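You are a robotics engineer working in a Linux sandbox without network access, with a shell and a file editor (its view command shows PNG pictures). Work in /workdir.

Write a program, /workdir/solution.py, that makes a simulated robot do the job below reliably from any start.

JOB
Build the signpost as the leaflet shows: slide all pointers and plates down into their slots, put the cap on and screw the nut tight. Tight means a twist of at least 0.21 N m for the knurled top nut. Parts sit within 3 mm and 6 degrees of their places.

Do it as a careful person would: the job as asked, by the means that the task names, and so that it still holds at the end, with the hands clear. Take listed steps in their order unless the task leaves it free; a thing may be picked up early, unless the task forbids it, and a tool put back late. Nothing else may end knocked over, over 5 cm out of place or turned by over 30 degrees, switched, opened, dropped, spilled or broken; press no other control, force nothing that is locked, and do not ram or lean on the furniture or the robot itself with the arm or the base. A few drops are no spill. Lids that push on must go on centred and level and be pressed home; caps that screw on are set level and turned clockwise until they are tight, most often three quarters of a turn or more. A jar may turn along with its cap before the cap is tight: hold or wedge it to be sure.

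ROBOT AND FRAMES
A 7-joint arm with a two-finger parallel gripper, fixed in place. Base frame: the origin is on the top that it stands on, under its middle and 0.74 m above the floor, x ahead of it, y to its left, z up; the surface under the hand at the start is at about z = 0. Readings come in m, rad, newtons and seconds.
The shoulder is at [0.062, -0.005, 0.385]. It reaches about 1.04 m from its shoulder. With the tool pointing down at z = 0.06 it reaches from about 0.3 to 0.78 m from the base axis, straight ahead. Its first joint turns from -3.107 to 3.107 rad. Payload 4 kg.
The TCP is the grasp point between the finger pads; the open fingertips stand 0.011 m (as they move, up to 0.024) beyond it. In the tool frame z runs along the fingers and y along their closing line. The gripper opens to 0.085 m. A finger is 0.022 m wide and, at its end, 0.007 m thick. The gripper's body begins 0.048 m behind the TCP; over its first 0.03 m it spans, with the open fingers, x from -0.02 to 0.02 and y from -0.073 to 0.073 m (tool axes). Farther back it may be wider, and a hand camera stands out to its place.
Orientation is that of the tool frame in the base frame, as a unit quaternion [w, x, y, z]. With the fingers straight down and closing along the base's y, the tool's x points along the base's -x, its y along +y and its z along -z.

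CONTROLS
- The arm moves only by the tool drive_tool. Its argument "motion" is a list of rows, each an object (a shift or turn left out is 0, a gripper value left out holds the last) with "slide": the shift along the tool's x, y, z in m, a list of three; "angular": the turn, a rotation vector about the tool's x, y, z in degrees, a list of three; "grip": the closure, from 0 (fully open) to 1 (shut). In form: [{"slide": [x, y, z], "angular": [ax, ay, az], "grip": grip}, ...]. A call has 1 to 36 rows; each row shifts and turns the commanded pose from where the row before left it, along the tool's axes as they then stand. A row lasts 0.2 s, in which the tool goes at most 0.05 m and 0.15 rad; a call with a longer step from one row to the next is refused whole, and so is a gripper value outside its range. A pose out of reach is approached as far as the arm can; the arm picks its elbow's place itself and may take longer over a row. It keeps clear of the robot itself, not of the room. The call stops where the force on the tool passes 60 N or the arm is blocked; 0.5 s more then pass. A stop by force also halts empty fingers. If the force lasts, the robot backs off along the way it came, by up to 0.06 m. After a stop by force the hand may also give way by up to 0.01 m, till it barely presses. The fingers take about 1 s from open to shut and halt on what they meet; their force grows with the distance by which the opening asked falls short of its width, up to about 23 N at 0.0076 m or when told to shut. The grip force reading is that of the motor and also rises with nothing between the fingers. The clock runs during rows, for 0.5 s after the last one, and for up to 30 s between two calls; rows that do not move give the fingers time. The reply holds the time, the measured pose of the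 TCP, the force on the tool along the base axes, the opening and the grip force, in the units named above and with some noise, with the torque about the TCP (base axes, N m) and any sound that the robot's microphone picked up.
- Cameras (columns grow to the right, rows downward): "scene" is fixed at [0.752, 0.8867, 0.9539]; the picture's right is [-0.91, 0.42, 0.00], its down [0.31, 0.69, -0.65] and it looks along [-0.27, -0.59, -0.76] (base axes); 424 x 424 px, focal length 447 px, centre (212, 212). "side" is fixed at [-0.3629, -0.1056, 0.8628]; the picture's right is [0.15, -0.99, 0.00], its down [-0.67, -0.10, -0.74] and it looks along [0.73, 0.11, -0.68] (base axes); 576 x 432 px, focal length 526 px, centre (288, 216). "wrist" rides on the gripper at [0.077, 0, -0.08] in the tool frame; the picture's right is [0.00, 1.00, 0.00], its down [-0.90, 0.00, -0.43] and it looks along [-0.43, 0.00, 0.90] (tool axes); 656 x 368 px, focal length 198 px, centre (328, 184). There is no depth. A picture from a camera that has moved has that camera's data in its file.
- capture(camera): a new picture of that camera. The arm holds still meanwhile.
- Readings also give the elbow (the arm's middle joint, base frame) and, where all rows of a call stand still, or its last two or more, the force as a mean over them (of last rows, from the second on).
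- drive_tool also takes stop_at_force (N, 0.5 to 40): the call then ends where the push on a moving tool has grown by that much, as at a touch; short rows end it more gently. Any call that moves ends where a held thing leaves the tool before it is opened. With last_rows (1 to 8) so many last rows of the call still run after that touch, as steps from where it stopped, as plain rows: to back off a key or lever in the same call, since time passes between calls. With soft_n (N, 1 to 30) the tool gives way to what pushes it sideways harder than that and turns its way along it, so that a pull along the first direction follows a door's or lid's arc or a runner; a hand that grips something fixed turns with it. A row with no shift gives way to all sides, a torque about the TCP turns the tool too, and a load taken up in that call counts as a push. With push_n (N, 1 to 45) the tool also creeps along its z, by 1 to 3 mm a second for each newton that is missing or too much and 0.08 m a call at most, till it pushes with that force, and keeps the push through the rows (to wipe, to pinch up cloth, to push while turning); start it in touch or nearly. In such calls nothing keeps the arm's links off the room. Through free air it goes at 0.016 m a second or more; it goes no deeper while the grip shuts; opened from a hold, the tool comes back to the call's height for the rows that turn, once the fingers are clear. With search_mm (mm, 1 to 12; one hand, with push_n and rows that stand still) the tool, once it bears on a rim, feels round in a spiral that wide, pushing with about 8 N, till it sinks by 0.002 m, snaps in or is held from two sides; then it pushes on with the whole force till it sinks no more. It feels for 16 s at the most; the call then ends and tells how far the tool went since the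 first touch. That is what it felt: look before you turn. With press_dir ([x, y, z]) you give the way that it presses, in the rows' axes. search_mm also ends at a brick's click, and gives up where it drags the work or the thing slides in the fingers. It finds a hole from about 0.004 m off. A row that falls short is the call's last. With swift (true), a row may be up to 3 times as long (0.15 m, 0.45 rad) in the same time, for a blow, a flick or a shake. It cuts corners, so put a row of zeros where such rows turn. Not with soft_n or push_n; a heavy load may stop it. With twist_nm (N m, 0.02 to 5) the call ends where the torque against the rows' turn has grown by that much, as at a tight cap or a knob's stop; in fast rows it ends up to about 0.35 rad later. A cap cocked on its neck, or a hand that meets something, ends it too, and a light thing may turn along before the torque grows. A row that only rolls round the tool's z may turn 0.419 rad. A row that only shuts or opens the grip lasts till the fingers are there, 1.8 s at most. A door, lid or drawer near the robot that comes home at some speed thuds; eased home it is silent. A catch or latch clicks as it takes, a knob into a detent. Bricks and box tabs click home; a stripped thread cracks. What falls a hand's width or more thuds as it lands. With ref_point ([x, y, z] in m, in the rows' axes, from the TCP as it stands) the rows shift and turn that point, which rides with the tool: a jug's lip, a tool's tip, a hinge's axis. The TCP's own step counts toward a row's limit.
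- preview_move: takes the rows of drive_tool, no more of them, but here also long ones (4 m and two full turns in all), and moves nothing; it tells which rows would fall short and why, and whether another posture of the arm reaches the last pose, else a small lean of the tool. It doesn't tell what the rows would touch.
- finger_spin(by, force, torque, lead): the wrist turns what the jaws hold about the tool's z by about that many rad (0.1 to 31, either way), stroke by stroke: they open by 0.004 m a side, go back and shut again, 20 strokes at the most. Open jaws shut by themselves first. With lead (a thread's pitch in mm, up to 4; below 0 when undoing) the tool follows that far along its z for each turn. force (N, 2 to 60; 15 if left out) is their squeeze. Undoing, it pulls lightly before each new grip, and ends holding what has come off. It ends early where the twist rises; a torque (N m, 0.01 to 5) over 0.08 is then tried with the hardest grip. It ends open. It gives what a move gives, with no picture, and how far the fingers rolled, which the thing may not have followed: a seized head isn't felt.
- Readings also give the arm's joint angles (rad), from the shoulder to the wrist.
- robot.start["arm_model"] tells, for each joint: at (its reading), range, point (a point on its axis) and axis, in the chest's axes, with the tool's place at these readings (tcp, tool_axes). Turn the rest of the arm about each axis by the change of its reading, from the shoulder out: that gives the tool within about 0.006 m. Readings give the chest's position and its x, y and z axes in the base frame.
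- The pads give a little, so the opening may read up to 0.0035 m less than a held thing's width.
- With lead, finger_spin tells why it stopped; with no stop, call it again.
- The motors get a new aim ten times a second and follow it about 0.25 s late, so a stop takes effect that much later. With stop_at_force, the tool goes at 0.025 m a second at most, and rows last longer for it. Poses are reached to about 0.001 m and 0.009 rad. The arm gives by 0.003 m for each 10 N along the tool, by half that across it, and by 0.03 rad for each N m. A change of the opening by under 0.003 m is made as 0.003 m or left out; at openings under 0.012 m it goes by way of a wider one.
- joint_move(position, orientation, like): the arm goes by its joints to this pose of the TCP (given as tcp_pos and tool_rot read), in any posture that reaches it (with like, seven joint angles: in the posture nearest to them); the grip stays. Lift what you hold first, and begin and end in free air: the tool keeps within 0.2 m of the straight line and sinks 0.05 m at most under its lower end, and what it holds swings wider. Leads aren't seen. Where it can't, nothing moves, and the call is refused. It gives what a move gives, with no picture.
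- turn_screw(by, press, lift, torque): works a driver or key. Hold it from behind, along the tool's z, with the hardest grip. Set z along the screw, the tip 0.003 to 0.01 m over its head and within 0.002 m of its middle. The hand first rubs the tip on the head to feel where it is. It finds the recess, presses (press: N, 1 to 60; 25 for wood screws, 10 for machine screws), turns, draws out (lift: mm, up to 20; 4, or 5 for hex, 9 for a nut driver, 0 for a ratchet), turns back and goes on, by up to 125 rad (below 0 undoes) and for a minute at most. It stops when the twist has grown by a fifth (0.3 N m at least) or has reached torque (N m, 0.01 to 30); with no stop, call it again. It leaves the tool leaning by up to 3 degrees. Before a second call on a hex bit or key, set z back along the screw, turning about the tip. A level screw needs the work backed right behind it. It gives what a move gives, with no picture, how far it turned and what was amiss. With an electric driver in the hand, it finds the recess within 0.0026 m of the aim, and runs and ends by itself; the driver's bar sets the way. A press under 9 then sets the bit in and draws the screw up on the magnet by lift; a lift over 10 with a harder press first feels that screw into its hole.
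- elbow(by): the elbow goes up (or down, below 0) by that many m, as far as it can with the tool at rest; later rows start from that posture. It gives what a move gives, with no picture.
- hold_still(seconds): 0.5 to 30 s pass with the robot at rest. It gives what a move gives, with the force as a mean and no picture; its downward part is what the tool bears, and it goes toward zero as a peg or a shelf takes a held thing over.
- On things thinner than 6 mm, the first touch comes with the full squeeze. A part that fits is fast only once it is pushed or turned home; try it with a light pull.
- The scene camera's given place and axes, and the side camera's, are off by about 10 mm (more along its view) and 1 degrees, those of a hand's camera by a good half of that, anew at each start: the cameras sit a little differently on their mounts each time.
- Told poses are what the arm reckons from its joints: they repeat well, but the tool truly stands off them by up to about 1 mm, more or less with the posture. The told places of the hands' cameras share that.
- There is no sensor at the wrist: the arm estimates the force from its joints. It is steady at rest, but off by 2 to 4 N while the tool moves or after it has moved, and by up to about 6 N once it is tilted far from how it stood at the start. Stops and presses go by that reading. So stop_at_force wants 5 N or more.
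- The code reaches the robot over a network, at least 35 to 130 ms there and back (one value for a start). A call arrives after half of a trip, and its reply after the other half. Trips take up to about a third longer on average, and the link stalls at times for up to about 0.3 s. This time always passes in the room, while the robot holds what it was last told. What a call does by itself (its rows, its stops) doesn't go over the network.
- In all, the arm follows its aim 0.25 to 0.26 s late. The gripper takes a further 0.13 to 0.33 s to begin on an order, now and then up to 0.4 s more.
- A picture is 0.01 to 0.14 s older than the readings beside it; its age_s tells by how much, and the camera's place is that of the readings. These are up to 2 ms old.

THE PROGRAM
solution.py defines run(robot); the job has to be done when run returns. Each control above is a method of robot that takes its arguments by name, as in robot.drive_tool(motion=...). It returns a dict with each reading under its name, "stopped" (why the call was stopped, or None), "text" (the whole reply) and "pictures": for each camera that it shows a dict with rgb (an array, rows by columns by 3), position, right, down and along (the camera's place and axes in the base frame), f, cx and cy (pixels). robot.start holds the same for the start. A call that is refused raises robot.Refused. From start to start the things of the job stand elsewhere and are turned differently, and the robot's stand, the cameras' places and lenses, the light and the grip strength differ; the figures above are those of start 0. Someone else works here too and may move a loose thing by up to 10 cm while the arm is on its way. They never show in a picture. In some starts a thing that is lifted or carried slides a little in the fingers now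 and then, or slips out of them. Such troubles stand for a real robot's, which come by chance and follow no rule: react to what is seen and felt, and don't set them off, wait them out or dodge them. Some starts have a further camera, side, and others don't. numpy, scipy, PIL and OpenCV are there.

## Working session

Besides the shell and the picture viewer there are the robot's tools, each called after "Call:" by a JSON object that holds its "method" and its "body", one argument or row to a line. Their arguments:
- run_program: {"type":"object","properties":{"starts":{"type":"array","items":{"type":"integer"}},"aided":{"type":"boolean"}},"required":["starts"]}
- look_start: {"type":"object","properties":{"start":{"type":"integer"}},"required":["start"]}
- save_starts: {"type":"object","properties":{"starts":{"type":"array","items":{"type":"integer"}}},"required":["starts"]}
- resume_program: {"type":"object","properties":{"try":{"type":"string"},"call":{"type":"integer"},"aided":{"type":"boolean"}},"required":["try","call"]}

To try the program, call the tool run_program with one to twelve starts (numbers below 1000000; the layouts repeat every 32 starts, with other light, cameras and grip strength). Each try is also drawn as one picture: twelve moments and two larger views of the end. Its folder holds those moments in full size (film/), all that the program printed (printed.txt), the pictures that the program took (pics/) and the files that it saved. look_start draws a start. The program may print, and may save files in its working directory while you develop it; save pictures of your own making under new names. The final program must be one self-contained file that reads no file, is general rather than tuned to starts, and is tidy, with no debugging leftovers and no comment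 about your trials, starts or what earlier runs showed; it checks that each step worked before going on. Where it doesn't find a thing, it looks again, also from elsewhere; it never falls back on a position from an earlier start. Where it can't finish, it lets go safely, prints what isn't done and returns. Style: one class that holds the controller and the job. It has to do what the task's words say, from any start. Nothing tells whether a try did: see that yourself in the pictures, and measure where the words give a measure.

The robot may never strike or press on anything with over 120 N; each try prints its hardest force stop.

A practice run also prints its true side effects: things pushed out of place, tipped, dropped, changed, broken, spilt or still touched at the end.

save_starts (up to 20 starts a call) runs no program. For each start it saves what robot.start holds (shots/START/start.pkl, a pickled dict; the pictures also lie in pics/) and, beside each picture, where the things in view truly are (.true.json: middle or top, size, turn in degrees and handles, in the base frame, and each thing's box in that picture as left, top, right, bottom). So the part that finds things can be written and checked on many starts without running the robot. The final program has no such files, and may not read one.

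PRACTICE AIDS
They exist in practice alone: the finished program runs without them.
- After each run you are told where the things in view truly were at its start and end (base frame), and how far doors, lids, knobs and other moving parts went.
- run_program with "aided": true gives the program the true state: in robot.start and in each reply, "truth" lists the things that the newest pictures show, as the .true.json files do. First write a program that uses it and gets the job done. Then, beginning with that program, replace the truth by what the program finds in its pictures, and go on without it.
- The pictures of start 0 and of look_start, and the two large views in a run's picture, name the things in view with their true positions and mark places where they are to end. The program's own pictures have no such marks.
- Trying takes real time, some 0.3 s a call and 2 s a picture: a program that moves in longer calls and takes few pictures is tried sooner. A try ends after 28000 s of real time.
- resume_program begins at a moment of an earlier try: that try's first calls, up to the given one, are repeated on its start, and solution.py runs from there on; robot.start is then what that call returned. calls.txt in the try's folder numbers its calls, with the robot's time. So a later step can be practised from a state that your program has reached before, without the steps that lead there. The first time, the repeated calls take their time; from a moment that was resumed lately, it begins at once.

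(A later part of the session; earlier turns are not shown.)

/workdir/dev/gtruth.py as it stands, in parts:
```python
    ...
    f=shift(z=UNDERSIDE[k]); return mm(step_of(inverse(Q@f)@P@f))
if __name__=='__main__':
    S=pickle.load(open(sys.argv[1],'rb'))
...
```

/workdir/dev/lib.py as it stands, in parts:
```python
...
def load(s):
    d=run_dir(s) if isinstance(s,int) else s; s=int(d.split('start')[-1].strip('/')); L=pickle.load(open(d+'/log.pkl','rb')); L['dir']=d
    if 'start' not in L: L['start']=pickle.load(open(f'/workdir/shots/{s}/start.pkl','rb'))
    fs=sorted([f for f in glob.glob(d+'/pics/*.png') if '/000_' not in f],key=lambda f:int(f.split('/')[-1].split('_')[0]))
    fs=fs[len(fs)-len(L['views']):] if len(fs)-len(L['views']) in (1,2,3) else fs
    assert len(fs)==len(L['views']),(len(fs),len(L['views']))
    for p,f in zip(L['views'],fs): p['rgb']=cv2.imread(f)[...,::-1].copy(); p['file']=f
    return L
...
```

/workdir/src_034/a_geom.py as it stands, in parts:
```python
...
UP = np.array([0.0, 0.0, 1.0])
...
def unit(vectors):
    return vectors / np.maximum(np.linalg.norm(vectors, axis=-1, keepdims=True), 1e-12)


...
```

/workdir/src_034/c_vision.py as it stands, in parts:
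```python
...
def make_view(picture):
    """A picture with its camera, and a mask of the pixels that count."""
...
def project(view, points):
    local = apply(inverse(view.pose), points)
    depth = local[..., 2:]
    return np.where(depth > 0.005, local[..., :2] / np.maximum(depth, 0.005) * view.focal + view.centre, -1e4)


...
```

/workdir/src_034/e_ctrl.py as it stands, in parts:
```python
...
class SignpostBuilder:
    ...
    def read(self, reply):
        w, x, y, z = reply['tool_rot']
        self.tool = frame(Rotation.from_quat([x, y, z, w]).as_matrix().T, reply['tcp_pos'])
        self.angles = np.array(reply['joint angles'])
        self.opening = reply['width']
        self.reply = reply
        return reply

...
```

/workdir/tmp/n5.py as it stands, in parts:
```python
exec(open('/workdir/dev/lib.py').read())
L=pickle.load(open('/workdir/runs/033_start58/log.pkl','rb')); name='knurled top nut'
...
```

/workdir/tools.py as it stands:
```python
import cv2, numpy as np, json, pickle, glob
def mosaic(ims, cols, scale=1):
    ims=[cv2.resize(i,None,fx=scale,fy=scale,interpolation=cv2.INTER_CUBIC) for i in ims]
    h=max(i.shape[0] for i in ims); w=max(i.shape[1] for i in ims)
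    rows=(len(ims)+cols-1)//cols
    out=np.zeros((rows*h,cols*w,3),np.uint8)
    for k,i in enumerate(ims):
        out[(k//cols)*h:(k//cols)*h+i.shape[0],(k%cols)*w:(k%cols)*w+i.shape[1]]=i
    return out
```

```bash
cd /workdir; sed -n 590,720p runs/034_start103/calls.txt | awk '{printf "%s ", $0; if (NR%5==0) print ""}'; echo; cat runs/034_start111/calls.txt | awk '{printf "%s %s %s | ", $1,$2,substr($4,1,5); if (NR%10==0) print ""}'
```

```text
590 1055.2 s joint_move 591 1055.3 s capture 592 1056.3 s drive_tool 593 1056.3 s capture 594 1057.8 s drive_tool 
595 1057.8 s capture 596 1058.8 s drive_tool 597 1059.7 s drive_tool 598 1061.7 s drive_tool 599 1064.0 s drive_tool 
600 1065.4 s drive_tool 601 1067.0 s drive_tool 602 1071.2 s joint_move 603 1071.3 s capture 604 1075.9 s joint_move 
605 1075.9 s capture 606 1078.6 s drive_tool 607 1081.3 s joint_move 608 1084.0 s joint_move 609 1085.2 s joint_move 
610 1085.3 s capture 611 1086.5 s drive_tool 612 1089.1 s drive_tool 613 1090.5 s drive_tool 614 1092.9 s drive_tool 
615 1094.7 s joint_move 616 1097.0 s joint_move 617 1098.4 s joint_move 618 1098.5 s capture 619 1099.5 s drive_tool 
620 1099.5 s capture 621 1100.9 s drive_tool 622 1101.0 s capture 623 1102.0 s drive_tool 624 1103.1 s joint_move 
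625 1103.2 s capture 626 1104.6 s drive_tool 627 1104.6 s capture 628 1105.6 s drive_tool 629 1105.7 s capture 
630 1106.5 s drive_tool 631 1107.3 s drive_tool 632 1108.1 s drive_tool 633 1108.9 s drive_tool 634 1109.7 s drive_tool 
635 1110.4 s drive_tool 636 1111.2 s drive_tool 637 1112.4 s drive_tool 638 1114.0 s drive_tool 639 1117.2 s joint_move 
640 1118.4 s joint_move 641 1118.5 s capture 642 1119.3 s drive_tool 643 1122.1 s joint_move 644 1123.4 s joint_move 
645 1126.0 s drive_tool 646 1190.7 s finger_spin 647 1192.0 s drive_tool 648 1193.2 s drive_tool 649 1194.8 s joint_move 
650 1197.8 s joint_move 651 1200.7 s joint_move 652 1200.8 s capture 653 1201.7 s drive_tool 654 1204.4 s joint_move 
655 1205.7 s joint_move 656 1208.3 s drive_tool 657 1273.5 s finger_spin 658 1274.8 s drive_tool 659 1276.0 s drive_tool 
660 1277.6 s joint_move 661 1280.5 s joint_move 662 1283.5 s joint_move 663 1283.5 s capture 664 1284.4 s drive_tool 
665 1287.1 s joint_move 666 1288.5 s joint_move 667 1291.0 s drive_tool 668 1360.9 s finger_spin 669 1361.7 s drive_tool 
670 1362.8 s drive_tool 671 1364.4 s joint_move 672 1366.8 s joint_move 673 1369.2 s joint_move 674 1371.6 s joint_move 
675 1372.7 s joint_move 676 1372.8 s capture 677 1373.6 s drive_tool 678 1379.6 s joint_move 679 1380.9 s joint_move 
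680 1383.5 s drive_tool 681 1444.3 s finger_spin 682 1445.6 s drive_tool 683 1446.8 s drive_tool 684 1448.7 s joint_move 
685 1451.2 s joint_move 686 1453.6 s joint_move 687 1456.0 s joint_move 688 1456.1 s capture 689 1456.9 s drive_tool 
690 1462.9 s joint_move 691 1464.2 s joint_move 692 1466.8 s drive_tool 693 1537.2 s finger_spin 694 1538.5 s drive_tool 
695 1539.7 s drive_tool 696 1542.3 s joint_move 697 1544.6 s joint_move 698 1545.8 s joint_move 699 1545.9 s capture 
700 1546.7 s drive_tool 701 1549.4 s joint_move 702 1550.8 s joint_move 703 1553.3 s drive_tool 704 1583.7 s finger_spin 
705 1589.2 s finger_spin 706 1590.5 s drive_tool 707 1591.7 s drive_tool 708 1594.6 s joint_move 709 1597.1 s joint_move 
710 1598.3 s joint_move 711 1598.4 s capture 
1 0.1 captu | 2 0.1 captu | 3 2.8 joint | 4 2.8 captu | 5 14.5 joint | 6 14.6 captu | 7 20.1 joint | 8 20.1 captu | 9 25.4 joint | 10 25.5 captu | 
11 27.3 joint | 12 27.3 captu | 13 31.7 joint | 14 31.7 captu | 15 34.0 joint | 16 34.1 captu | 17 36.6 joint | 18 39.0 joint | 19 39.0 captu | 20 40.6 joint | 
21 40.7 captu | 22 73.0 joint | 23 75.3 joint | 24 75.4 captu | 25 78.1 joint | 26 80.8 joint | 27 80.8 captu | 28 85.4 joint | 29 85.4 captu | 30 89.1 joint | 
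31 91.5 joint | 32 91.5 captu | 33 93.1 joint | 34 95.9 joint | 35 97.3 joint | 36 97.4 captu | 37 101.8 joint | 38 104.2 joint | 39 106.5 joint | 40 108.1 joint | 
41 108.2 captu | 42 110.2 joint | 43 114.0 joint | 44 115.5 joint | 45 115.5 captu | 46 119.3 drive | 47 124.6 joint | 48 124.6 captu | 49 126.1 drive | 50 128.6 drive | 
51 130.0 drive | 52 132.3 drive | 53 136.9 joint | 54 139.5 joint | 55 142.0 joint | 56 144.6 joint | 57 146.7 joint | 58 148.7 joint | 59 148.8 captu | 60 149.7 drive | 
61 149.8 captu | 62 151.1 drive | 63 151.2 captu | 64 152.3 drive | 65 153.5 drive | 66 155.4 drive | 67 157.6 drive | 68 158.9 drive | 69 160.5 drive | 70 170.5 joint | 
71 174.2 joint | 72 174.3 captu | 73 177.0 joint | 74 179.4 joint | 75 179.4 captu | 76 182.6 drive | 77 186.1 joint | 78 186.1 captu | 79 187.6 drive | 80 190.3 drive | 
81 191.6 drive | 82 194.0 drive | 83 200.7 joint | 84 201.7 joint | 85 201.7 captu | 86 202.7 drive | 87 202.7 captu | 88 204.2 drive | 89 204.3 captu | 90 205.2 drive | 
91 206.5 drive | 92 208.4 drive | 93 210.6 drive | 94 211.9 drive | 95 213.4 drive | 96 219.7 joint | 97 219.8 captu | 98 222.1 joint | 99 226.3 joint | 100 230.5 joint | 
101 230.6 captu | 102 233.7 drive | 103 237.2 joint | 104 240.6 joint | 105 244.0 joint | 106 245.9 joint | 107 246.0 captu | 108 247.4 drive | 109 249.9 drive | 110 251.3 drive | 
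111 253.6 drive | 112 256.6 joint | 113 259.3 joint | 114 261.3 joint | 115 263.2 joint | 116 265.2 joint | 117 266.3 drive | 118 269.3 joint | 119 270.1 drive | 120 273.0 joint | 
121 273.8 drive | 122 276.0 drive | 123 278.0 joint | 124 288.6 joint | 125 290.4 joint | 126 290.5 captu | 127 291.4 drive | 128 291.5 captu | 129 292.8 drive | 130 292.9 captu | 
131 293.8 drive | 132 295.5 joint | 133 295.5 captu | 134 296.9 drive | 135 296.9 captu | 136 297.9 drive | 137 297.9 captu | 138 298.7 drive | 139 299.4 drive | 140 300.1 drive | 
141 300.9 drive | 142 301.6 drive | 143 306.2 drive | 144 307.5 drive | 145 309.3 drive | 146 310.9 joint | 147 314.2 joint | 148 314.3 captu | 149 324.5 joint | 150 324.6 captu | 
151 328.3 joint | 152 328.3 captu | 153 331.9 drive | 154 339.1 joint | 155 340.2 joint | 156 340.3 captu | 157 341.5 drive | 158 344.0 drive | 159 345.4 drive | 160 347.7 drive | 
161 353.3 joint | 162 358.7 joint | 163 361.4 joint | 164 361.4 captu | 165 362.4 drive | 166 362.4 captu | 167 363.8 drive | 168 363.8 captu | 169 364.8 drive | 170 366.1 joint | 
171 366.1 captu | 172 367.5 drive | 173 367.5 captu | 174 368.5 drive | 175 368.5 captu | 176 369.3 drive | 177 370.0 drive | 178 370.8 drive | 179 371.5 drive | 180 372.2 drive | 
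181 373.1 drive | 182 377.6 drive | 183 379.0 drive | 184 380.5 drive | 185 383.2 joint | 186 385.4 joint | 187 387.1 joint | 188 387.1 captu | 189 396.6 joint | 190 396.7 captu | 
191 400.9 joint | 192 401.0 captu | 193 404.1 drive | 194 411.0 joint | 195 411.0 captu | 196 412.4 drive | 197 415.0 drive | 198 416.3 drive | 199 418.7 drive | 200 424.2 joint | 
201 429.7 joint | 202 435.2 joint | 203 435.2 captu | 204 436.2 drive | 205 436.2 captu | 206 437.6 drive | 207 437.6 captu | 208 438.6 drive | 209 440.1 joint | 210 440.1 captu | 
211 441.4 drive | 212 441.5 captu | 213 442.4 drive | 214 442.5 captu | 215 443.3 drive | 216 444.1 drive | 217 444.8 drive | 218 445.6 drive | 219 446.3 drive | 220 447.1 drive | 
221 451.4 drive | 222 452.6 drive | 223 454.1 drive | 224 455.8 joint | 225 459.4 joint | 226 459.4 captu | 227 467.6 joint | 228 467.6 captu | 229 471.8 joint | 230 471.8 captu | 
231 475.1 drive | 232 478.3 joint | 233 478.4 captu | 234 480.0 drive | 235 482.8 drive | 236 484.3 drive | 237 486.7 drive | 238 490.5 joint | 239 490.6 captu | 240 491.5 drive | 
241 491.6 captu | 242 492.9 drive | 243 493.0 captu | 244 493.9 drive | 245 495.1 drive | 246 497.0 drive | 247 499.6 drive | 248 500.9 drive | 249 502.4 drive | 250 506.1 joint | 
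251 506.2 captu | 252 510.2 joint | 253 510.3 captu | 254 513.7 drive | 255 518.6 joint | 256 523.5 joint | 257 523.5 captu | 258 524.9 drive | 259 527.4 drive | 260 528.7 drive | 
261 531.1 drive | 262 536.6 joint | 263 538.0 joint | 264 538.2 captu | 265 539.1 drive | 266 539.2 captu | 267 540.5 drive | 268 540.6 captu | 269 541.5 drive | 270 542.8 joint | 
271 542.9 captu | 272 544.2 drive | 273 544.2 captu | 274 545.2 drive | 275 545.3 captu | 276 546.0 drive | 277 546.8 drive | 278 547.5 drive | 279 548.2 drive | 280 549.0 drive | 
281 549.7 drive | 282 554.2 drive | 283 555.7 drive | 284 557.5 drive | 285 560.2 joint | 286 562.6 joint | 287 564.2 joint | 288 564.2 captu | 289 566.0 drive | 290 568.1 joint | 
291 570.1 joint | 292 572.5 drive | 293 573.6 drive | 294 577.5 joint | 295 577.5 captu | 296 585.3 joint | 297 585.3 captu | 298 589.4 joint | 299 589.4 captu | 300 593.2 drive | 
301 597.7 joint | 302 602.2 joint | 303 602.3 captu | 304 603.8 drive | 305 606.4 drive | 306 607.7 drive | 307 610.0 drive | 308 615.7 joint | 309 621.0 joint | 310 626.4 joint | 
311 629.0 joint | 312 629.0 captu | 313 630.0 drive | 314 630.0 captu | 315 631.4 drive | 316 631.4 captu | 317 632.4 drive | 318 633.6 joint | 319 633.6 captu | 320 635.0 drive | 
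321 635.0 captu | 322 636.0 drive | 323 636.0 captu | 324 636.8 drive | 325 637.6 drive | 326 638.3 drive | 327 639.2 drive | 328 640.0 drive | 329 640.7 drive | 330 643.9 drive | 
331 645.0 drive | 332 646.8 drive | 333 648.4 joint | 334 651.5 joint | 335 651.5 captu | 336 657.4 joint | 337 657.4 captu | 338 659.7 joint | 339 661.8 joint | 340 661.9 captu | 
341 665.0 drive | 342 669.2 joint | 343 669.3 captu | 344 670.6 drive | 345 673.2 drive | 346 674.5 drive | 347 676.9 drive | 348 679.8 joint | 349 682.5 joint | 350 683.8 joint | 
351 683.8 captu | 352 684.8 drive | 353 684.8 captu | 354 686.2 drive | 355 686.2 captu | 356 687.2 drive | 357 688.7 joint | 358 688.7 captu | 359 690.1 drive | 360 690.1 captu | 
361 691.1 drive | 362 691.1 captu | 363 691.9 drive | 364 692.6 drive | 365 693.4 drive | 366 694.1 drive | 367 694.9 drive | 368 695.6 drive | 369 699.0 drive | 370 700.3 drive | 
371 701.9 drive | 372 704.4 joint | 373 706.5 joint | 374 707.7 joint | 375 707.7 captu | 376 711.9 joint | 377 712.1 captu | 378 715.0 joint | 379 715.1 captu | 380 718.6 drive | 
381 723.1 joint | 382 727.6 joint | 383 727.7 captu | 384 728.7 drive | 385 731.4 drive | 386 733.3 drive | 387 735.6 drive | 388 738.4 joint | 389 739.9 joint | 390 740.0 captu | 
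391 741.1 drive | 392 741.2 captu | 393 742.5 drive | 394 742.6 captu | 395 743.5 drive | 396 744.8 joint | 397 744.8 captu | 398 746.2 drive | 399 746.2 captu | 400 747.2 drive | 
401 747.2 captu | 402 748.0 drive | 403 748.8 drive | 404 749.5 drive | 405 750.2 drive | 406 751.0 drive | 407 751.7 drive | 408 752.5 drive | 409 760.0 drive | 410 761.3 drive | 
411 762.9 drive | 412 766.2 joint | 413 766.2 captu | 414 770.5 joint | 415 772.3 joint | 416 772.3 captu | 417 774.8 joint | 418 774.8 captu | 419 777.4 drive | 420 783.5 joint | 
421 784.7 joint | 422 784.7 captu | 423 785.7 drive | 424 788.4 drive | 425 790.3 drive | 426 792.6 drive | 427 794.7 joint | 428 796.4 drive | 429 801.4 joint | 430 801.4 captu | 
431 804.0 joint | 432 806.2 joint | 433 807.3 joint | 434 807.4 captu | 435 811.3 joint | 436 813.4 joint | 437 813.5 captu | 438 816.9 joint | 439 817.0 captu | 440 820.4 drive | 
441 823.5 joint | 442 826.6 joint | 443 826.6 captu | 444 827.6 drive | 445 830.1 drive | 446 832.2 drive | 447 834.5 drive | 448 843.0 joint | 449 846.9 joint | 450 848.5 joint | 
451 848.6 captu | 452 849.8 drive | 453 849.8 captu | 454 851.1 drive | 455 851.2 captu | 456 852.2 drive | 457 853.4 drive | 458 855.4 drive | 459 857.9 drive | 460 859.0 drive | 
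461 860.6 drive | 462 864.1 joint | 463 864.1 captu | 464 868.6 joint | 465 869.7 joint | 466 869.8 captu | 467 872.4 drive | 468 879.2 joint | 469 880.4 joint | 470 880.5 captu | 
471 881.4 drive | 472 884.0 drive | 473 885.6 drive | 474 888.0 drive | 475 892.0 joint | 476 893.3 joint | 477 893.3 captu | 478 894.3 drive | 479 894.3 captu | 480 895.7 drive | 
481 895.7 captu | 482 896.7 drive | 483 898.1 joint | 484 898.2 captu | 485 899.5 drive | 486 899.6 captu | 487 900.5 drive | 488 900.6 captu | 489 901.3 drive | 490 902.1 drive | 
491 902.8 drive | 492 903.5 drive | 493 904.3 drive | 494 905.0 drive | 495 905.8 drive | 496 909.9 drive | 497 911.0 drive | 498 912.6 drive | 499 914.2 joint | 500 916.9 joint | 
501 917.0 captu | 502 921.8 joint | 503 921.9 captu | 504 925.6 joint | 505 925.6 captu | 506 928.4 drive | 507 931.7 joint | 508 931.7 captu | 509 932.6 drive | 510 935.4 drive | 
511 937.2 drive | 512 939.6 drive | 513 942.5 joint | 514 943.8 joint | 515 943.8 captu | 516 944.8 drive | 517 944.9 captu | 518 946.2 drive | 519 946.2 captu | 520 947.2 drive | 
521 948.4 joint | 522 948.5 captu | 523 949.8 drive | 524 949.9 captu | 525 950.8 drive | 526 950.8 captu | 527 951.6 drive | 528 952.4 drive | 529 953.1 drive | 530 953.9 drive | 
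531 954.6 drive | 532 955.3 drive | 533 956.1 drive | 534 956.8 drive | 535 957.6 drive | 536 958.3 drive | 537 959.0 drive | 538 959.8 drive | 539 960.5 drive | 540 961.3 drive | 
541 962.0 drive | 542 962.8 drive | 543 963.5 drive | 544 964.2 drive | 545 965.4 drive | 546 966.9 drive | 547 970.0 joint | 548 970.0 captu | 549 973.4 joint | 550 973.4 captu | 
551 978.0 joint | 552 978.0 captu | 553 980.7 drive | 554 985.1 joint | 555 985.2 captu | 556 986.1 drive | 557 988.7 drive | 558 990.5 drive | 559 992.9 drive | 560 995.9 joint | 
561 995.9 captu | 562 996.9 drive | 563 996.9 captu | 564 998.3 drive | 565 998.3 captu | 566 999.3 drive | 567 1000.2 joint | 568 1000.2 captu | 569 1001.6 drive | 570 1001.6 captu | 
571 1002.6 drive | 572 1002.6 captu | 573 1003.4 drive | 574 1004.1 drive | 575 1004.9 drive | 576 1005.6 drive | 577 1006.3 drive | 578 1007.1 drive | 579 1007.8 drive | 580 1009.4 drive | 
581 1010.9 drive | 582 1012.6 joint | 583 1015.3 joint | 584 1015.4 captu | 585 1016.1 drive | 586 1019.0 joint | 587 1020.3 joint | 588 1022.8 drive | 589 1089.7 finge | 590 1090.4 drive | 
591 1092.1 drive | 592 1093.8 joint | 593 1096.7 joint | 594 1099.8 joint | 595 1099.9 captu | 596 1100.7 drive | 597 1103.5 joint | 598 1104.8 joint | 599 1107.3 drive | 600 1172.5 finge | 
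601 1173.7 drive | 602 1174.8 drive | 603 1176.4 joint | 604 1179.4 joint | 605 1182.5 joint | 606 1182.5 captu | 607 1183.3 drive | 608 1186.2 joint | 609 1187.6 joint | 610 1190.1 drive | 
611 1235.9 finge | 612 1242.2 finge | 613 1243.5 drive | 614 1244.8 drive | 615 1247.3 joint | 616 1249.4 joint | 617 1250.5 joint | 618 1250.5 captu | 
```

```bash
cd /workdir; cat > tmp/ends.py <<'E'
exec(open('/workdir/dev/lib.py').read())
def picv(f):
    j=json.load(open(f[:-4]+'.json')); j['rgb']=cv2.imread(f)[...,::-1].copy(); return make_view(j)
def pics(d): return sorted([f for f in glob.glob(d+'/pics/*wrist.png')],key=lambda f:int(f.split('/')[-1].split('_')[0]))
def virt(v,target,half,size=260,aspect=1):
    eye=v.pose[:3,3]; z=unit(np.array(target)-eye); x=unit(np.cross(z,UP)); y=np.cross(z,x)
    u,w=np.meshgrid(np.linspace(-half*aspect,half*aspect,int(size*aspect)),np.linspace(-half,half,size))
    pts=np.array(target)+u[...,None]*x+w[...,None]*y
    return cv2.remap(v.rgb[...,::-1].astype(np.uint8),project(v,pts).astype(np.float32),None,cv2.INTER_CUBIC)
if __name__=='__main__':
    d=sys.argv[1]; P=eval(sys.argv[2]); n=int(sys.argv[3])
    ims=[]
    for f in pics(d)[-n:]:
        im=virt(picv(f),[*P,.24],.04); cv2.putText(im,f.split('/')[-1][:4],(4,16),0,.5,(0,0,255),1); ims.append(im)
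    while len(ims)%4: ims.append(ims[0]*0)
    cv2.imwrite('v.png',np.vstack([np.hstack(ims[i:i+4]) for i in range(0,len(ims),4)]))
E
python tmp/ends.py runs/034_start103 '[.34,-.2]' 12
```

```text
(no output)
```

View /workdir/v.png

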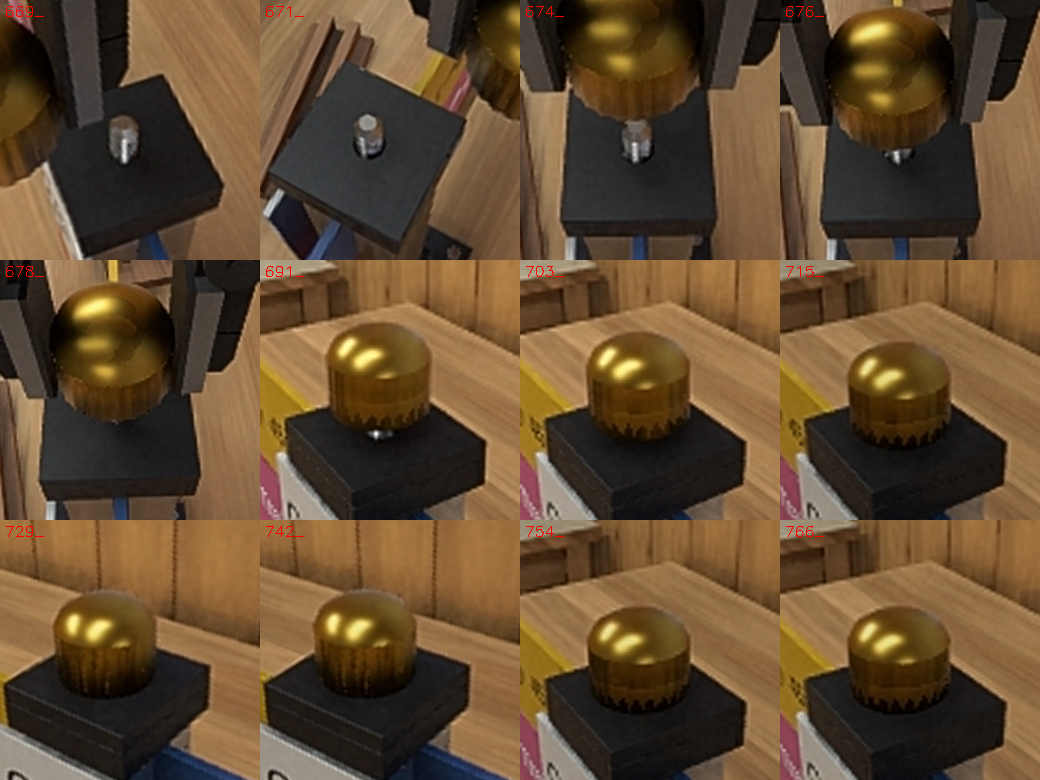

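```bash
cd /workdir; cp solution.py tmp/final_034.py; cat > solution.py <<'E'
def run(robot):
    s = robot.start
    print(s['text'])
    print(s['stopped'])
    r = robot.capture(camera='wrist')
    for t in r.get('truth') or []:
        if 'nut' in t['name'] or 'cap' in t['name']: print(t)
E
```

```text
(no output)
```

Call:
{"method": "resume_program", "body": {
  "try": "034_start103",
  "call": 668,
  "aided": true
}}

```text
start 103: the program ran to its end; ended at 1361 s after 1 calls; force stops 0; side effects: none; picture: runs/035_start103/film.png
truly, at the start (base frame, m): yellow pointer middle [0.241, 0.173, 0.034], turned -176.0 degrees; pink pointer middle [0.475, 0.123, 0.04], turned 89.0 degrees; brown pointer middle [0.387, 0.197, 0.04], turned 101.0 degrees; blue pointer middle [0.353, -0.592, 0.04], turned -87.0 degrees; red pointer middle [0.299, -0.595, 0.04], turned -87.0 degrees; green pointer middle [0.148, -0.324, 0.028], turned 76.0 degrees; snowflake plate middle [0.237, -0.159, 0.051], turned -168.0 degrees; house name plate middle [0.219, -0.071, 0.051], turned -168.0 degrees; post cap middle [0.116, -0.539, 0.008], turned 47.0 degrees; knurled top nut middle [0.287, -0.402, 0.013], turned -80.0 degrees
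truly, at the end (base frame, m): yellow pointer middle [0.34, -0.086, 0.186], turned 90.0 degrees; pink pointer middle [0.34, -0.086, 0.131], turned 90.0 degrees; brown pointer middle [0.34, -0.086, 0.076], turned 90.0 degrees; blue pointer middle [0.34, -0.314, 0.186], turned -90.0 degrees; red pointer middle [0.34, -0.314, 0.131], turned -90.0 degrees; green pointer middle [0.34, -0.314, 0.076], turned -90.0 degrees; snowflake plate middle [0.323, -0.2, 0.091], turned 180.0 degrees; house name plate middle [0.323, -0.2, 0.174], turned -180.0 degrees; post cap middle [0.34, -0.2, 0.225], turned 90.0 degrees; knurled top nut middle [0.34, -0.2, 0.246], turned -70.0 degrees; plate stand middle [0.228, -0.115, 0.013], turned -78.0 degrees
clock: 1360.9
tcp_pos: [0.3398, -0.1992, 0.2637]
tool_rot: [0.003, 0.474, 0.88, -0.002]
force: [-1.5, 0.7, -1.0]
mean force: [-1.6, 0.82, -0.89]
ft_torque: [0.1, -0.33, 0.19]
width: 0.0456
gripper_force: 0.0
joint angles: [0.361, 0.653, 1.482, 2.087, -0.742, 1.11, -2.649]
elbow: [0.3079, 0.0823, 0.7149]
chest position: [0.0001, 0.0, 0.3848]
chest axes: [[1.0, 0.0, 0.0], [0.0, 1.0, 0.0], [0.0, 0.0, 1.0]]
fingers rolled: 10.472
strokes: 9
None
{'name': 'post cap', 'centre': [0.34, -0.2, 0.225], 'size': [0.045, 0.045, 0.016], 'yaw': 90.0, 'tilt': 0, 'foot_top_z': [0.217, 0.233]}
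{'name': 'knurled top nut', 'centre': [0.34, -0.2, 0.246], 'size': [0.03, 0.03, 0.025], 'yaw': -70.0, 'tilt': 0, 'foot_top_z': [0.233, 0.258]}
```

Call:
{"method": "resume_program", "body": {
  "try": "034_start103",
  "call": 681,
  "aided": true
}}

```text
start 103: the program ran to its end; ended at 1444 s after 1 calls; force stops 0; side effects: none; picture: runs/036_start103/film.png
truly, at the start (base frame, m): yellow pointer middle [0.241, 0.173, 0.034], turned -176.0 degrees; pink pointer middle [0.475, 0.123, 0.04], turned 89.0 degrees; brown pointer middle [0.387, 0.197, 0.04], turned 101.0 degrees; blue pointer middle [0.353, -0.592, 0.04], turned -87.0 degrees; red pointer middle [0.299, -0.595, 0.04], turned -87.0 degrees; green pointer middle [0.148, -0.324, 0.028], turned 76.0 degrees; snowflake plate middle [0.237, -0.159, 0.051], turned -168.0 degrees; house name plate middle [0.219, -0.071, 0.051], turned -168.0 degrees; post cap middle [0.116, -0.539, 0.008], turned 47.0 degrees; knurled top nut middle [0.287, -0.402, 0.013], turned -80.0 degrees
truly, at the end (base frame, m): yellow pointer middle [0.34, -0.086, 0.186], turned 90.0 degrees; pink pointer middle [0.34, -0.086, 0.131], turned 90.0 degrees; brown pointer middle [0.34, -0.086, 0.076], turned 90.0 degrees; blue pointer middle [0.34, -0.314, 0.186], turned -90.0 degrees; red pointer middle [0.34, -0.314, 0.131], turned -90.0 degrees; green pointer middle [0.34, -0.314, 0.076], turned -90.0 degrees; snowflake plate middle [0.323, -0.2, 0.091], turned 180.0 degrees; house name plate middle [0.323, -0.2, 0.174], turned -180.0 degrees; post cap middle [0.34, -0.2, 0.225], turned 90.0 degrees; knurled top nut middle [0.34, -0.2, 0.246], turned -71.0 degrees; plate stand middle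 [0.228, -0.115, 0.013], turned -78.0 degrees
clock: 1444.3
tcp_pos: [0.3398, -0.1995, 0.2671]
tool_rot: [0.0, 0.7, 0.714, 0.002]
force: [-0.8, 0.1, 0.5]
mean force: [-0.49, 0.84, 0.78]
ft_torque: [0.16, -0.18, 0.04]
width: 0.0449
gripper_force: 0.0
joint angles: [0.367, 0.806, 1.648, 2.077, -0.853, 1.283, -3.061]
elbow: [0.3519, 0.0993, 0.6709]
chest position: [0.0001, 0.0, 0.3848]
chest axes: [[1.0, 0.0, 0.0], [0.0, 1.0, 0.0], [0.0, 0.0, 1.0]]
fingers rolled: 13.614
strokes: 5
None
{'name': 'post cap', 'centre': [0.34, -0.2, 0.225], 'size': [0.045, 0.045, 0.016], 'yaw': 90.0, 'tilt': 0, 'foot_top_z': [0.217, 0.233]}
{'name': 'knurled top nut', 'centre': [0.34, -0.2, 0.246], 'size': [0.03, 0.03, 0.025], 'yaw': -71.0, 'tilt': 0, 'foot_top_z': [0.233, 0.258]}
```

Call:
{"method": "resume_program", "body": {
  "try": "034_start103",
  "call": 693,
  "aided": true
}}

```text
start 103: the program ran to its end; ended at 1537 s after 1 calls; force stops 0; side effects: none; picture: runs/037_start103/film.png
truly, at the start (base frame, m): yellow pointer middle [0.241, 0.173, 0.034], turned -176.0 degrees; pink pointer middle [0.475, 0.123, 0.04], turned 89.0 degrees; brown pointer middle [0.387, 0.197, 0.04], turned 101.0 degrees; blue pointer middle [0.353, -0.592, 0.04], turned -87.0 degrees; red pointer middle [0.299, -0.595, 0.04], turned -87.0 degrees; green pointer middle [0.148, -0.324, 0.028], turned 76.0 degrees; snowflake plate middle [0.237, -0.159, 0.051], turned -168.0 degrees; house name plate middle [0.219, -0.071, 0.051], turned -168.0 degrees; post cap middle [0.116, -0.539, 0.008], turned 47.0 degrees; knurled top nut middle [0.287, -0.402, 0.013], turned -80.0 degrees
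truly, at the end (base frame, m): yellow pointer middle [0.34, -0.086, 0.186], turned 90.0 degrees; pink pointer middle [0.34, -0.086, 0.131], turned 90.0 degrees; brown pointer middle [0.34, -0.086, 0.076], turned 90.0 degrees; blue pointer middle [0.34, -0.314, 0.186], turned -90.0 degrees; red pointer middle [0.34, -0.314, 0.131], turned -90.0 degrees; green pointer middle [0.34, -0.314, 0.076], turned -90.0 degrees; snowflake plate middle [0.323, -0.2, 0.091], turned 180.0 degrees; house name plate middle [0.323, -0.2, 0.174], turned -180.0 degrees; post cap middle [0.34, -0.2, 0.225], turned 90.0 degrees; knurled top nut middle [0.34, -0.2, 0.246], turned -72.0 degrees; plate stand middle [0.228, -0.115, 0.013], turned -78.0 degrees
clock: 1537.2
tcp_pos: [0.3402, -0.1998, 0.2651]
tool_rot: [0.002, 0.731, -0.683, -0.002]
force: [-1.0, 0.8, 0.4]
mean force: [-0.92, 0.79, 0.45]
ft_torque: [0.0, -0.25, 0.12]
width: 0.0449
gripper_force: 0.0
joint angles: [-0.145, 0.304, 0.597, 2.059, -0.222, 0.843, -0.635]
elbow: [0.1869, -0.0247, 0.7849]
chest position: [0.0001, 0.0, 0.3848]
chest axes: [[1.0, 0.0, 0.0], [0.0, 1.0, 0.0], [0.0, 0.0, 1.0]]
fingers rolled: 10.385
strokes: 8
None
{'name': 'post cap', 'centre': [0.34, -0.2, 0.225], 'size': [0.045, 0.045, 0.016], 'yaw': 90.0, 'tilt': 0, 'foot_top_z': [0.217, 0.233]}
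{'name': 'knurled top nut', 'centre': [0.34, -0.2, 0.246], 'size': [0.03, 0.03, 0.025], 'yaw': -72.0, 'tilt': 0, 'foot_top_z': [0.233, 0.258]}
```

Call:
{"method": "resume_program", "body": {
  "try": "034_start103",
  "call": 704,
  "aided": true
}}

```text
start 103: the program ran to its end; ended at 1584 s after 1 calls; force stops 0; side effects: none; picture: runs/038_start103/film.png
truly, at the start (base frame, m): yellow pointer middle [0.241, 0.173, 0.034], turned -176.0 degrees; pink pointer middle [0.475, 0.123, 0.04], turned 89.0 degrees; brown pointer middle [0.387, 0.197, 0.04], turned 101.0 degrees; blue pointer middle [0.353, -0.592, 0.04], turned -87.0 degrees; red pointer middle [0.299, -0.595, 0.04], turned -87.0 degrees; green pointer middle [0.148, -0.324, 0.028], turned 76.0 degrees; snowflake plate middle [0.237, -0.159, 0.051], turned -168.0 degrees; house name plate middle [0.219, -0.071, 0.051], turned -168.0 degrees; post cap middle [0.116, -0.539, 0.008], turned 47.0 degrees; knurled top nut middle [0.287, -0.402, 0.013], turned -80.0 degrees
truly, at the end (base frame, m): yellow pointer middle [0.34, -0.086, 0.186], turned 90.0 degrees; pink pointer middle [0.34, -0.086, 0.131], turned 90.0 degrees; brown pointer middle [0.34, -0.086, 0.076], turned 90.0 degrees; blue pointer middle [0.34, -0.314, 0.186], turned -90.0 degrees; red pointer middle [0.34, -0.314, 0.131], turned -90.0 degrees; green pointer middle [0.34, -0.314, 0.076], turned -90.0 degrees; snowflake plate middle [0.323, -0.2, 0.091], turned 180.0 degrees; house name plate middle [0.323, -0.2, 0.174], turned -180.0 degrees; post cap middle [0.34, -0.2, 0.225], turned 90.0 degrees; knurled top nut middle [0.34, -0.2, 0.246], turned -72.0 degrees; plate stand middle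 [0.228, -0.115, 0.013], turned -78.0 degrees
clock: 1583.7
tcp_pos: [0.3401, -0.1994, 0.2626]
tool_rot: [0.0, 0.707, -0.707, -0.001]
force: [-1.5, 0.3, -1.2]
mean force: [-1.42, 0.26, -1.17]
ft_torque: [0.13, -0.23, 0.02]
width: 0.0449
gripper_force: 0.0
joint angles: [-0.017, 0.335, 0.773, 2.07, -0.309, 0.853, -0.6]
elbow: [0.2029, -0.0097, 0.7809]
chest position: [0.0001, 0.0, 0.3848]
chest axes: [[1.0, 0.0, 0.0], [0.0, 1.0, 0.0], [0.0, 0.0, 1.0]]
fingers rolled: 4.206
strokes: 4
stopped: the twist at the wrist rose to the torque asked for
the twist at the wrist rose to the torque asked for
{'name': 'post cap', 'centre': [0.34, -0.2, 0.225], 'size': [0.045, 0.045, 0.016], 'yaw': 90.0, 'tilt': 0, 'foot_top_z': [0.217, 0.233]}
{'name': 'knurled top nut', 'centre': [0.34, -0.2, 0.246], 'size': [0.03, 0.03, 0.025], 'yaw': -72.0, 'tilt': 0, 'foot_top_z': [0.233, 0.258]}
```

Call:
{"method": "resume_program", "body": {
  "try": "034_start103",
  "call": 705,
  "aided": true
}}

```text
start 103: the program ran to its end; ended at 1589 s after 1 calls; force stops 0; side effects: none; picture: runs/039_start103/film.png
truly, at the start (base frame, m): yellow pointer middle [0.241, 0.173, 0.034], turned -176.0 degrees; pink pointer middle [0.475, 0.123, 0.04], turned 89.0 degrees; brown pointer middle [0.387, 0.197, 0.04], turned 101.0 degrees; blue pointer middle [0.353, -0.592, 0.04], turned -87.0 degrees; red pointer middle [0.299, -0.595, 0.04], turned -87.0 degrees; green pointer middle [0.148, -0.324, 0.028], turned 76.0 degrees; snowflake plate middle [0.237, -0.159, 0.051], turned -168.0 degrees; house name plate middle [0.219, -0.071, 0.051], turned -168.0 degrees; post cap middle [0.116, -0.539, 0.008], turned 47.0 degrees; knurled top nut middle [0.287,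 -0.402, 0.013], turned -80.0 degrees
truly, at the end (base frame, m): yellow pointer middle [0.34, -0.086, 0.186], turned 90.0 degrees; pink pointer middle [0.34, -0.086, 0.131], turned 90.0 degrees; brown pointer middle [0.34, -0.086, 0.076], turned 90.0 degrees; blue pointer middle [0.34, -0.314, 0.186], turned -90.0 degrees; red pointer middle [0.34, -0.314, 0.131], turned -90.0 degrees; green pointer middle [0.34, -0.314, 0.076], turned -90.0 degrees; snowflake plate middle [0.323, -0.2, 0.091], turned 180.0 degrees; house name plate middle [0.323, -0.2, 0.174], turned -180.0 degrees; post cap middle [0.34, -0.2, 0.225], turned 90.0 degrees; knurled top nut middle [0.34, -0.2, 0.246], turned -72.0 degrees; plate stand middle [0.228, -0.115, 0.013], turned -78.0 degrees
clock: 1589.2
tcp_pos: [0.3402, -0.1993, 0.2627]
tool_rot: [0.001, -0.511, 0.859, 0.0]
force: [-1.6, -0.4, -0.1]
mean force: [-1.61, -0.2, -0.1]
ft_torque: [0.2, -0.29, 0.15]
width: 0.0449
gripper_force: 0.0
joint angles: [0.052, 0.354, 0.871, 2.075, -0.358, 0.864, -1.044]
elbow: [0.2099, 0.0003, 0.7779]
chest position: [0.0001, 0.0, 0.3848]
chest axes: [[1.0, 0.0, 0.0], [0.0, 1.0, 0.0], [0.0, 0.0, 1.0]]
fingers rolled: 0.506
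strokes: 1
None
{'name': 'post cap', 'centre': [0.34, -0.2, 0.225], 'size': [0.045, 0.045, 0.016], 'yaw': 90.0, 'tilt': 0, 'foot_top_z': [0.217, 0.233]}
{'name': 'knurled top nut', 'centre': [0.34, -0.2, 0.246], 'size': [0.03, 0.03, 0.025], 'yaw': -72.0, 'tilt': 0, 'foot_top_z': [0.233, 0.258]}
```

```bash
cd /workdir; cat > solution.py <<'E'
def run(robot):
    def yaw():
        r = robot.capture(camera='wrist')
        return [(t['yaw'], t['foot_top_z']) for t in r.get('truth') or [] if 'nut' in t['name']]
    print(yaw())
    for by, tq in ((15, 0.06), (15, 0.06), (3, 0.1), (2, 0.14), (2, 0.18), (2, 0.21), (2, 0.23), (2, 0.26), (2, 0.26), (2, 0.3), (2, 0.36), (2, 0.5)):
        r = robot.finger_spin(by=by, torque=tq, lead=1.25 if by > 5 else 0)
        print(tq, [l for l in r['text'].split('\n') if l.startswith(('fingers', 'strokes', 'stopped', 'tcp_pos'))], yaw())
E
```

```text
(no output)
```

Call:
{"method": "resume_program", "body": {
  "try": "034_start103",
  "call": 667,
  "aided": true
}}

```text
start 103: the program ran to its end; ended at 1544 s after 25 calls; force stops 0; side effects: none; picture: runs/040_start103/film.png
truly, at the start (base frame, m): yellow pointer middle [0.241, 0.173, 0.034], turned -176.0 degrees; pink pointer middle [0.475, 0.123, 0.04], turned 89.0 degrees; brown pointer middle [0.387, 0.197, 0.04], turned 101.0 degrees; blue pointer middle [0.353, -0.592, 0.04], turned -87.0 degrees; red pointer middle [0.299, -0.595, 0.04], turned -87.0 degrees; green pointer middle [0.148, -0.324, 0.028], turned 76.0 degrees; snowflake plate middle [0.237, -0.159, 0.051], turned -168.0 degrees; house name plate middle [0.219, -0.071, 0.051], turned -168.0 degrees; post cap middle [0.116, -0.539, 0.008], turned 47.0 degrees; knurled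 top nut middle [0.287, -0.402, 0.013], turned -80.0 degrees
truly, at the end (base frame, m): yellow pointer middle [0.34, -0.086, 0.186], turned 90.0 degrees; pink pointer middle [0.34, -0.086, 0.131], turned 90.0 degrees; brown pointer middle [0.34, -0.086, 0.076], turned 90.0 degrees; blue pointer middle [0.34, -0.314, 0.186], turned -90.0 degrees; red pointer middle [0.34, -0.314, 0.131], turned -90.0 degrees; green pointer middle [0.34, -0.314, 0.076], turned -90.0 degrees; snowflake plate middle [0.323, -0.2, 0.091], turned 180.0 degrees; house name plate middle [0.323, -0.2, 0.174], turned -180.0 degrees; post cap middle [0.34, -0.2, 0.225], turned 90.0 degrees; knurled top nut middle [0.34, -0.2, 0.246], turned -71.0 degrees; plate stand middle [0.228, -0.115, 0.013], turned -78.0 degrees
[(5.0, [0.235, 0.26])]
0.06 ['tcp_pos: [0.3401, -0.2002, 0.2622]', 'fingers rolled: 7.557', 'strokes: 5', 'stopped: the twist at the wrist rose to the torque asked for'] [(-66.0, [0.233, 0.258])]
0.06 ['tcp_pos: [0.3401, -0.2002, 0.2622]', 'fingers rolled: 0.017', 'strokes: 2', 'stopped: the twist at the wrist rose to the torque asked for'] [(-69.0, [0.233, 0.258])]
0.1 ['tcp_pos: [0.3402, -0.1997, 0.262]', 'fingers rolled: 0.017', 'strokes: 2', 'stopped: the twist at the wrist rose to the torque asked for'] [(-69.0, [0.233, 0.258])]
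0.14 ['tcp_pos: [0.3402, -0.1999, 0.2619]', 'fingers rolled: 0.017', 'strokes: 2', 'stopped: the twist at the wrist rose to the torque asked for'] [(-70.0, [0.233, 0.258])]
0.18 ['tcp_pos: [0.3401, -0.1996, 0.262]', 'fingers rolled: 0.017', 'strokes: 2', 'stopped: the twist at the wrist rose to the torque asked for'] [(-71.0, [0.233, 0.258])]
0.21 ['tcp_pos: [0.3402, -0.1995, 0.262]', 'fingers rolled: 0.017', 'strokes: 2', 'stopped: the twist at the wrist rose to the torque asked for'] [(-71.0, [0.233, 0.258])]
0.23 ['tcp_pos: [0.3402, -0.1999, 0.2628]', 'fingers rolled: 2.007', 'strokes: 2'] [(-71.0, [0.233, 0.258])]
0.26 ['tcp_pos: [0.3401, -0.1999, 0.2627]', 'fingers rolled: 0.035', 'strokes: 2', 'stopped: the twist at the wrist rose to the torque asked for'] [(-71.0, [0.233, 0.258])]
0.26 ['tcp_pos: [0.34, -0.1998, 0.2642]', 'fingers rolled: 1.518', 'strokes: 6', 'stopped: the twist at the wrist rose to the torque asked for'] [(-71.0, [0.233, 0.258])]
0.3 ['tcp_pos: [0.34, -0.1999, 0.2653]', 'fingers rolled: 1.606', 'strokes: 4', 'stopped: the twist at the wrist rose to the torque asked for'] [(-71.0, [0.233, 0.258])]
0.36 ['tcp_pos: [0.3399, -0.1997, 0.2667]', 'fingers rolled: 2.007', 'strokes: 3'] [(-71.0, [0.233, 0.258])]
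0.5 ['tcp_pos: [0.3401, -0.1999, 0.268]', 'fingers rolled: 2.007', 'strokes: 3'] [(-71.0, [0.233, 0.258])]
```

Call:
{"method": "resume_program", "body": {
  "try": "034_start104",
  "call": 522,
  "aided": true
}}

```text
start 104: the program ran to its end; ended at 1244 s after 25 calls; force stops 0; side effects: none; picture: runs/041_start104/film.png
truly, at the start (base frame, m): yellow pointer middle [0.542, 0.349, 0.028], turned 104.0 degrees; pink pointer middle [0.78, 0.021, 0.028], turned 60.0 degrees; brown pointer middle [0.747, 0.174, 0.04], turned 77.0 degrees; blue pointer middle [0.245, -0.373, 0.028], turned -148.0 degrees; red pointer middle [0.407, -0.121, 0.031], turned -142.0 degrees; green pointer middle [0.281, -0.175, 0.028], turned 131.0 degrees; snowflake plate middle [0.402, 0.14, 0.051], turned 112.0 degrees; house name plate middle [0.486, 0.174, 0.051], turned 112.0 degrees; post cap middle [0.346, 0.002, 0.008], turned -145.0 degrees; knurled top nut middle [0.521, 0.041, 0.013], turned -66.0 degrees; plate stand middle [0.444, 0.157, 0.013], turned -158.0 degrees
truly, at the end (base frame, m): yellow pointer middle [0.533, 0.052, 0.186], turned 45.0 degrees; pink pointer middle [0.533, 0.052, 0.131], turned 45.0 degrees; brown pointer middle [0.533, 0.052, 0.076], turned 45.0 degrees; blue pointer middle [0.372, -0.109, 0.186], turned -135.0 degrees; red pointer middle [0.372, -0.109, 0.131], turned -135.0 degrees; green pointer middle [0.372, -0.109, 0.076], turned -135.0 degrees; snowflake plate middle [0.44, -0.016, 0.091], turned 135.0 degrees; house name plate middle [0.441, -0.016, 0.174], turned 135.0 degrees; post cap middle [0.453, -0.028, 0.225], turned 135.0 degrees; knurled top nut middle [0.453, -0.028, 0.246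], turned -39.0 degrees; plate stand middle [0.444, 0.157, 0.013], turned -158.0 degrees; pointer stand middle [0.71, 0.109, 0.014], turned -110.0 degrees; pointer stand middle [0.187, -0.251, 0.014], turned -135.0 degrees; leaflet middle [0.46, -0.424, 0.133], turned -131.0 degrees
[(37.0, [0.235, 0.26])]
0.06 ['tcp_pos: [0.4527, -0.0286, 0.263]', 'fingers rolled: 2.025', 'strokes: 3', 'stopped: the twist at the wrist rose to the torque asked for'] [(-79.0, [0.234, 0.259])]
0.06 ['tcp_pos: [0.4525, -0.0287, 0.2617]', 'fingers rolled: 5.445', 'strokes: 7', 'stopped: the twist at the wrist rose to the torque asked for'] [(-35.0, [0.233, 0.258])]
0.1 ['tcp_pos: [0.4526, -0.0286, 0.2616]', 'fingers rolled: 0.017', 'strokes: 2', 'stopped: the twist at the wrist rose to the torque asked for'] [(-37.0, [0.233, 0.258])]
0.14 ['tcp_pos: [0.4528, -0.0285, 0.2612]', 'fingers rolled: 0.0', 'strokes: 2', 'stopped: the twist at the wrist rose to the torque asked for'] [(-38.0, [0.233, 0.258])]
0.18 ['tcp_pos: [0.4531, -0.028, 0.2608]', 'fingers rolled: 0.0', 'strokes: 2', 'stopped: the twist at the wrist rose to the torque asked for'] [(-38.0, [0.233, 0.258])]
0.21 ['tcp_pos: [0.4531, -0.028, 0.2606]', 'fingers rolled: 0.0', 'strokes: 2', 'stopped: the twist at the wrist rose to the torque asked for'] [(-39.0, [0.233, 0.258])]
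0.23 ['tcp_pos: [0.4528, -0.0284, 0.2602]', 'fingers rolled: 0.017', 'strokes: 2', 'stopped: the twist at the wrist rose to the torque asked for'] [(-39.0, [0.233, 0.258])]
0.26 ['tcp_pos: [0.4527, -0.0285, 0.2599]', 'fingers rolled: 0.0', 'strokes: 2', 'stopped: the twist at the wrist rose to the torque asked for'] [(-39.0, [0.233, 0.258])]
0.26 ['tcp_pos: [0.4527, -0.0284, 0.2597]', 'fingers rolled: 1.047', 'strokes: 3', 'stopped: the twist at the wrist rose to the torque asked for'] [(-39.0, [0.233, 0.258])]
0.3 ['tcp_pos: [0.4525, -0.0286, 0.2593]', 'fingers rolled: 0.0', 'strokes: 2', 'stopped: the twist at the wrist rose to the torque asked for'] [(-39.0, [0.233, 0.258])]
0.36 ['tcp_pos: [0.4526, -0.0285, 0.259]', 'fingers rolled: 0.0', 'strokes: 2', 'stopped: the twist at the wrist rose to the torque asked for'] [(-39.0, [0.233, 0.258])]
0.5 ['tcp_pos: [0.452, -0.0286, 0.2597]', 'fingers rolled: 2.007', 'strokes: 2'] [(-39.0, [0.233, 0.258])]
```

```bash
cd /workdir; cp tmp/final_034.py solution.py; cmp solution.py runs/034_start100/solution.py && echo restored
```

```text
restored
```

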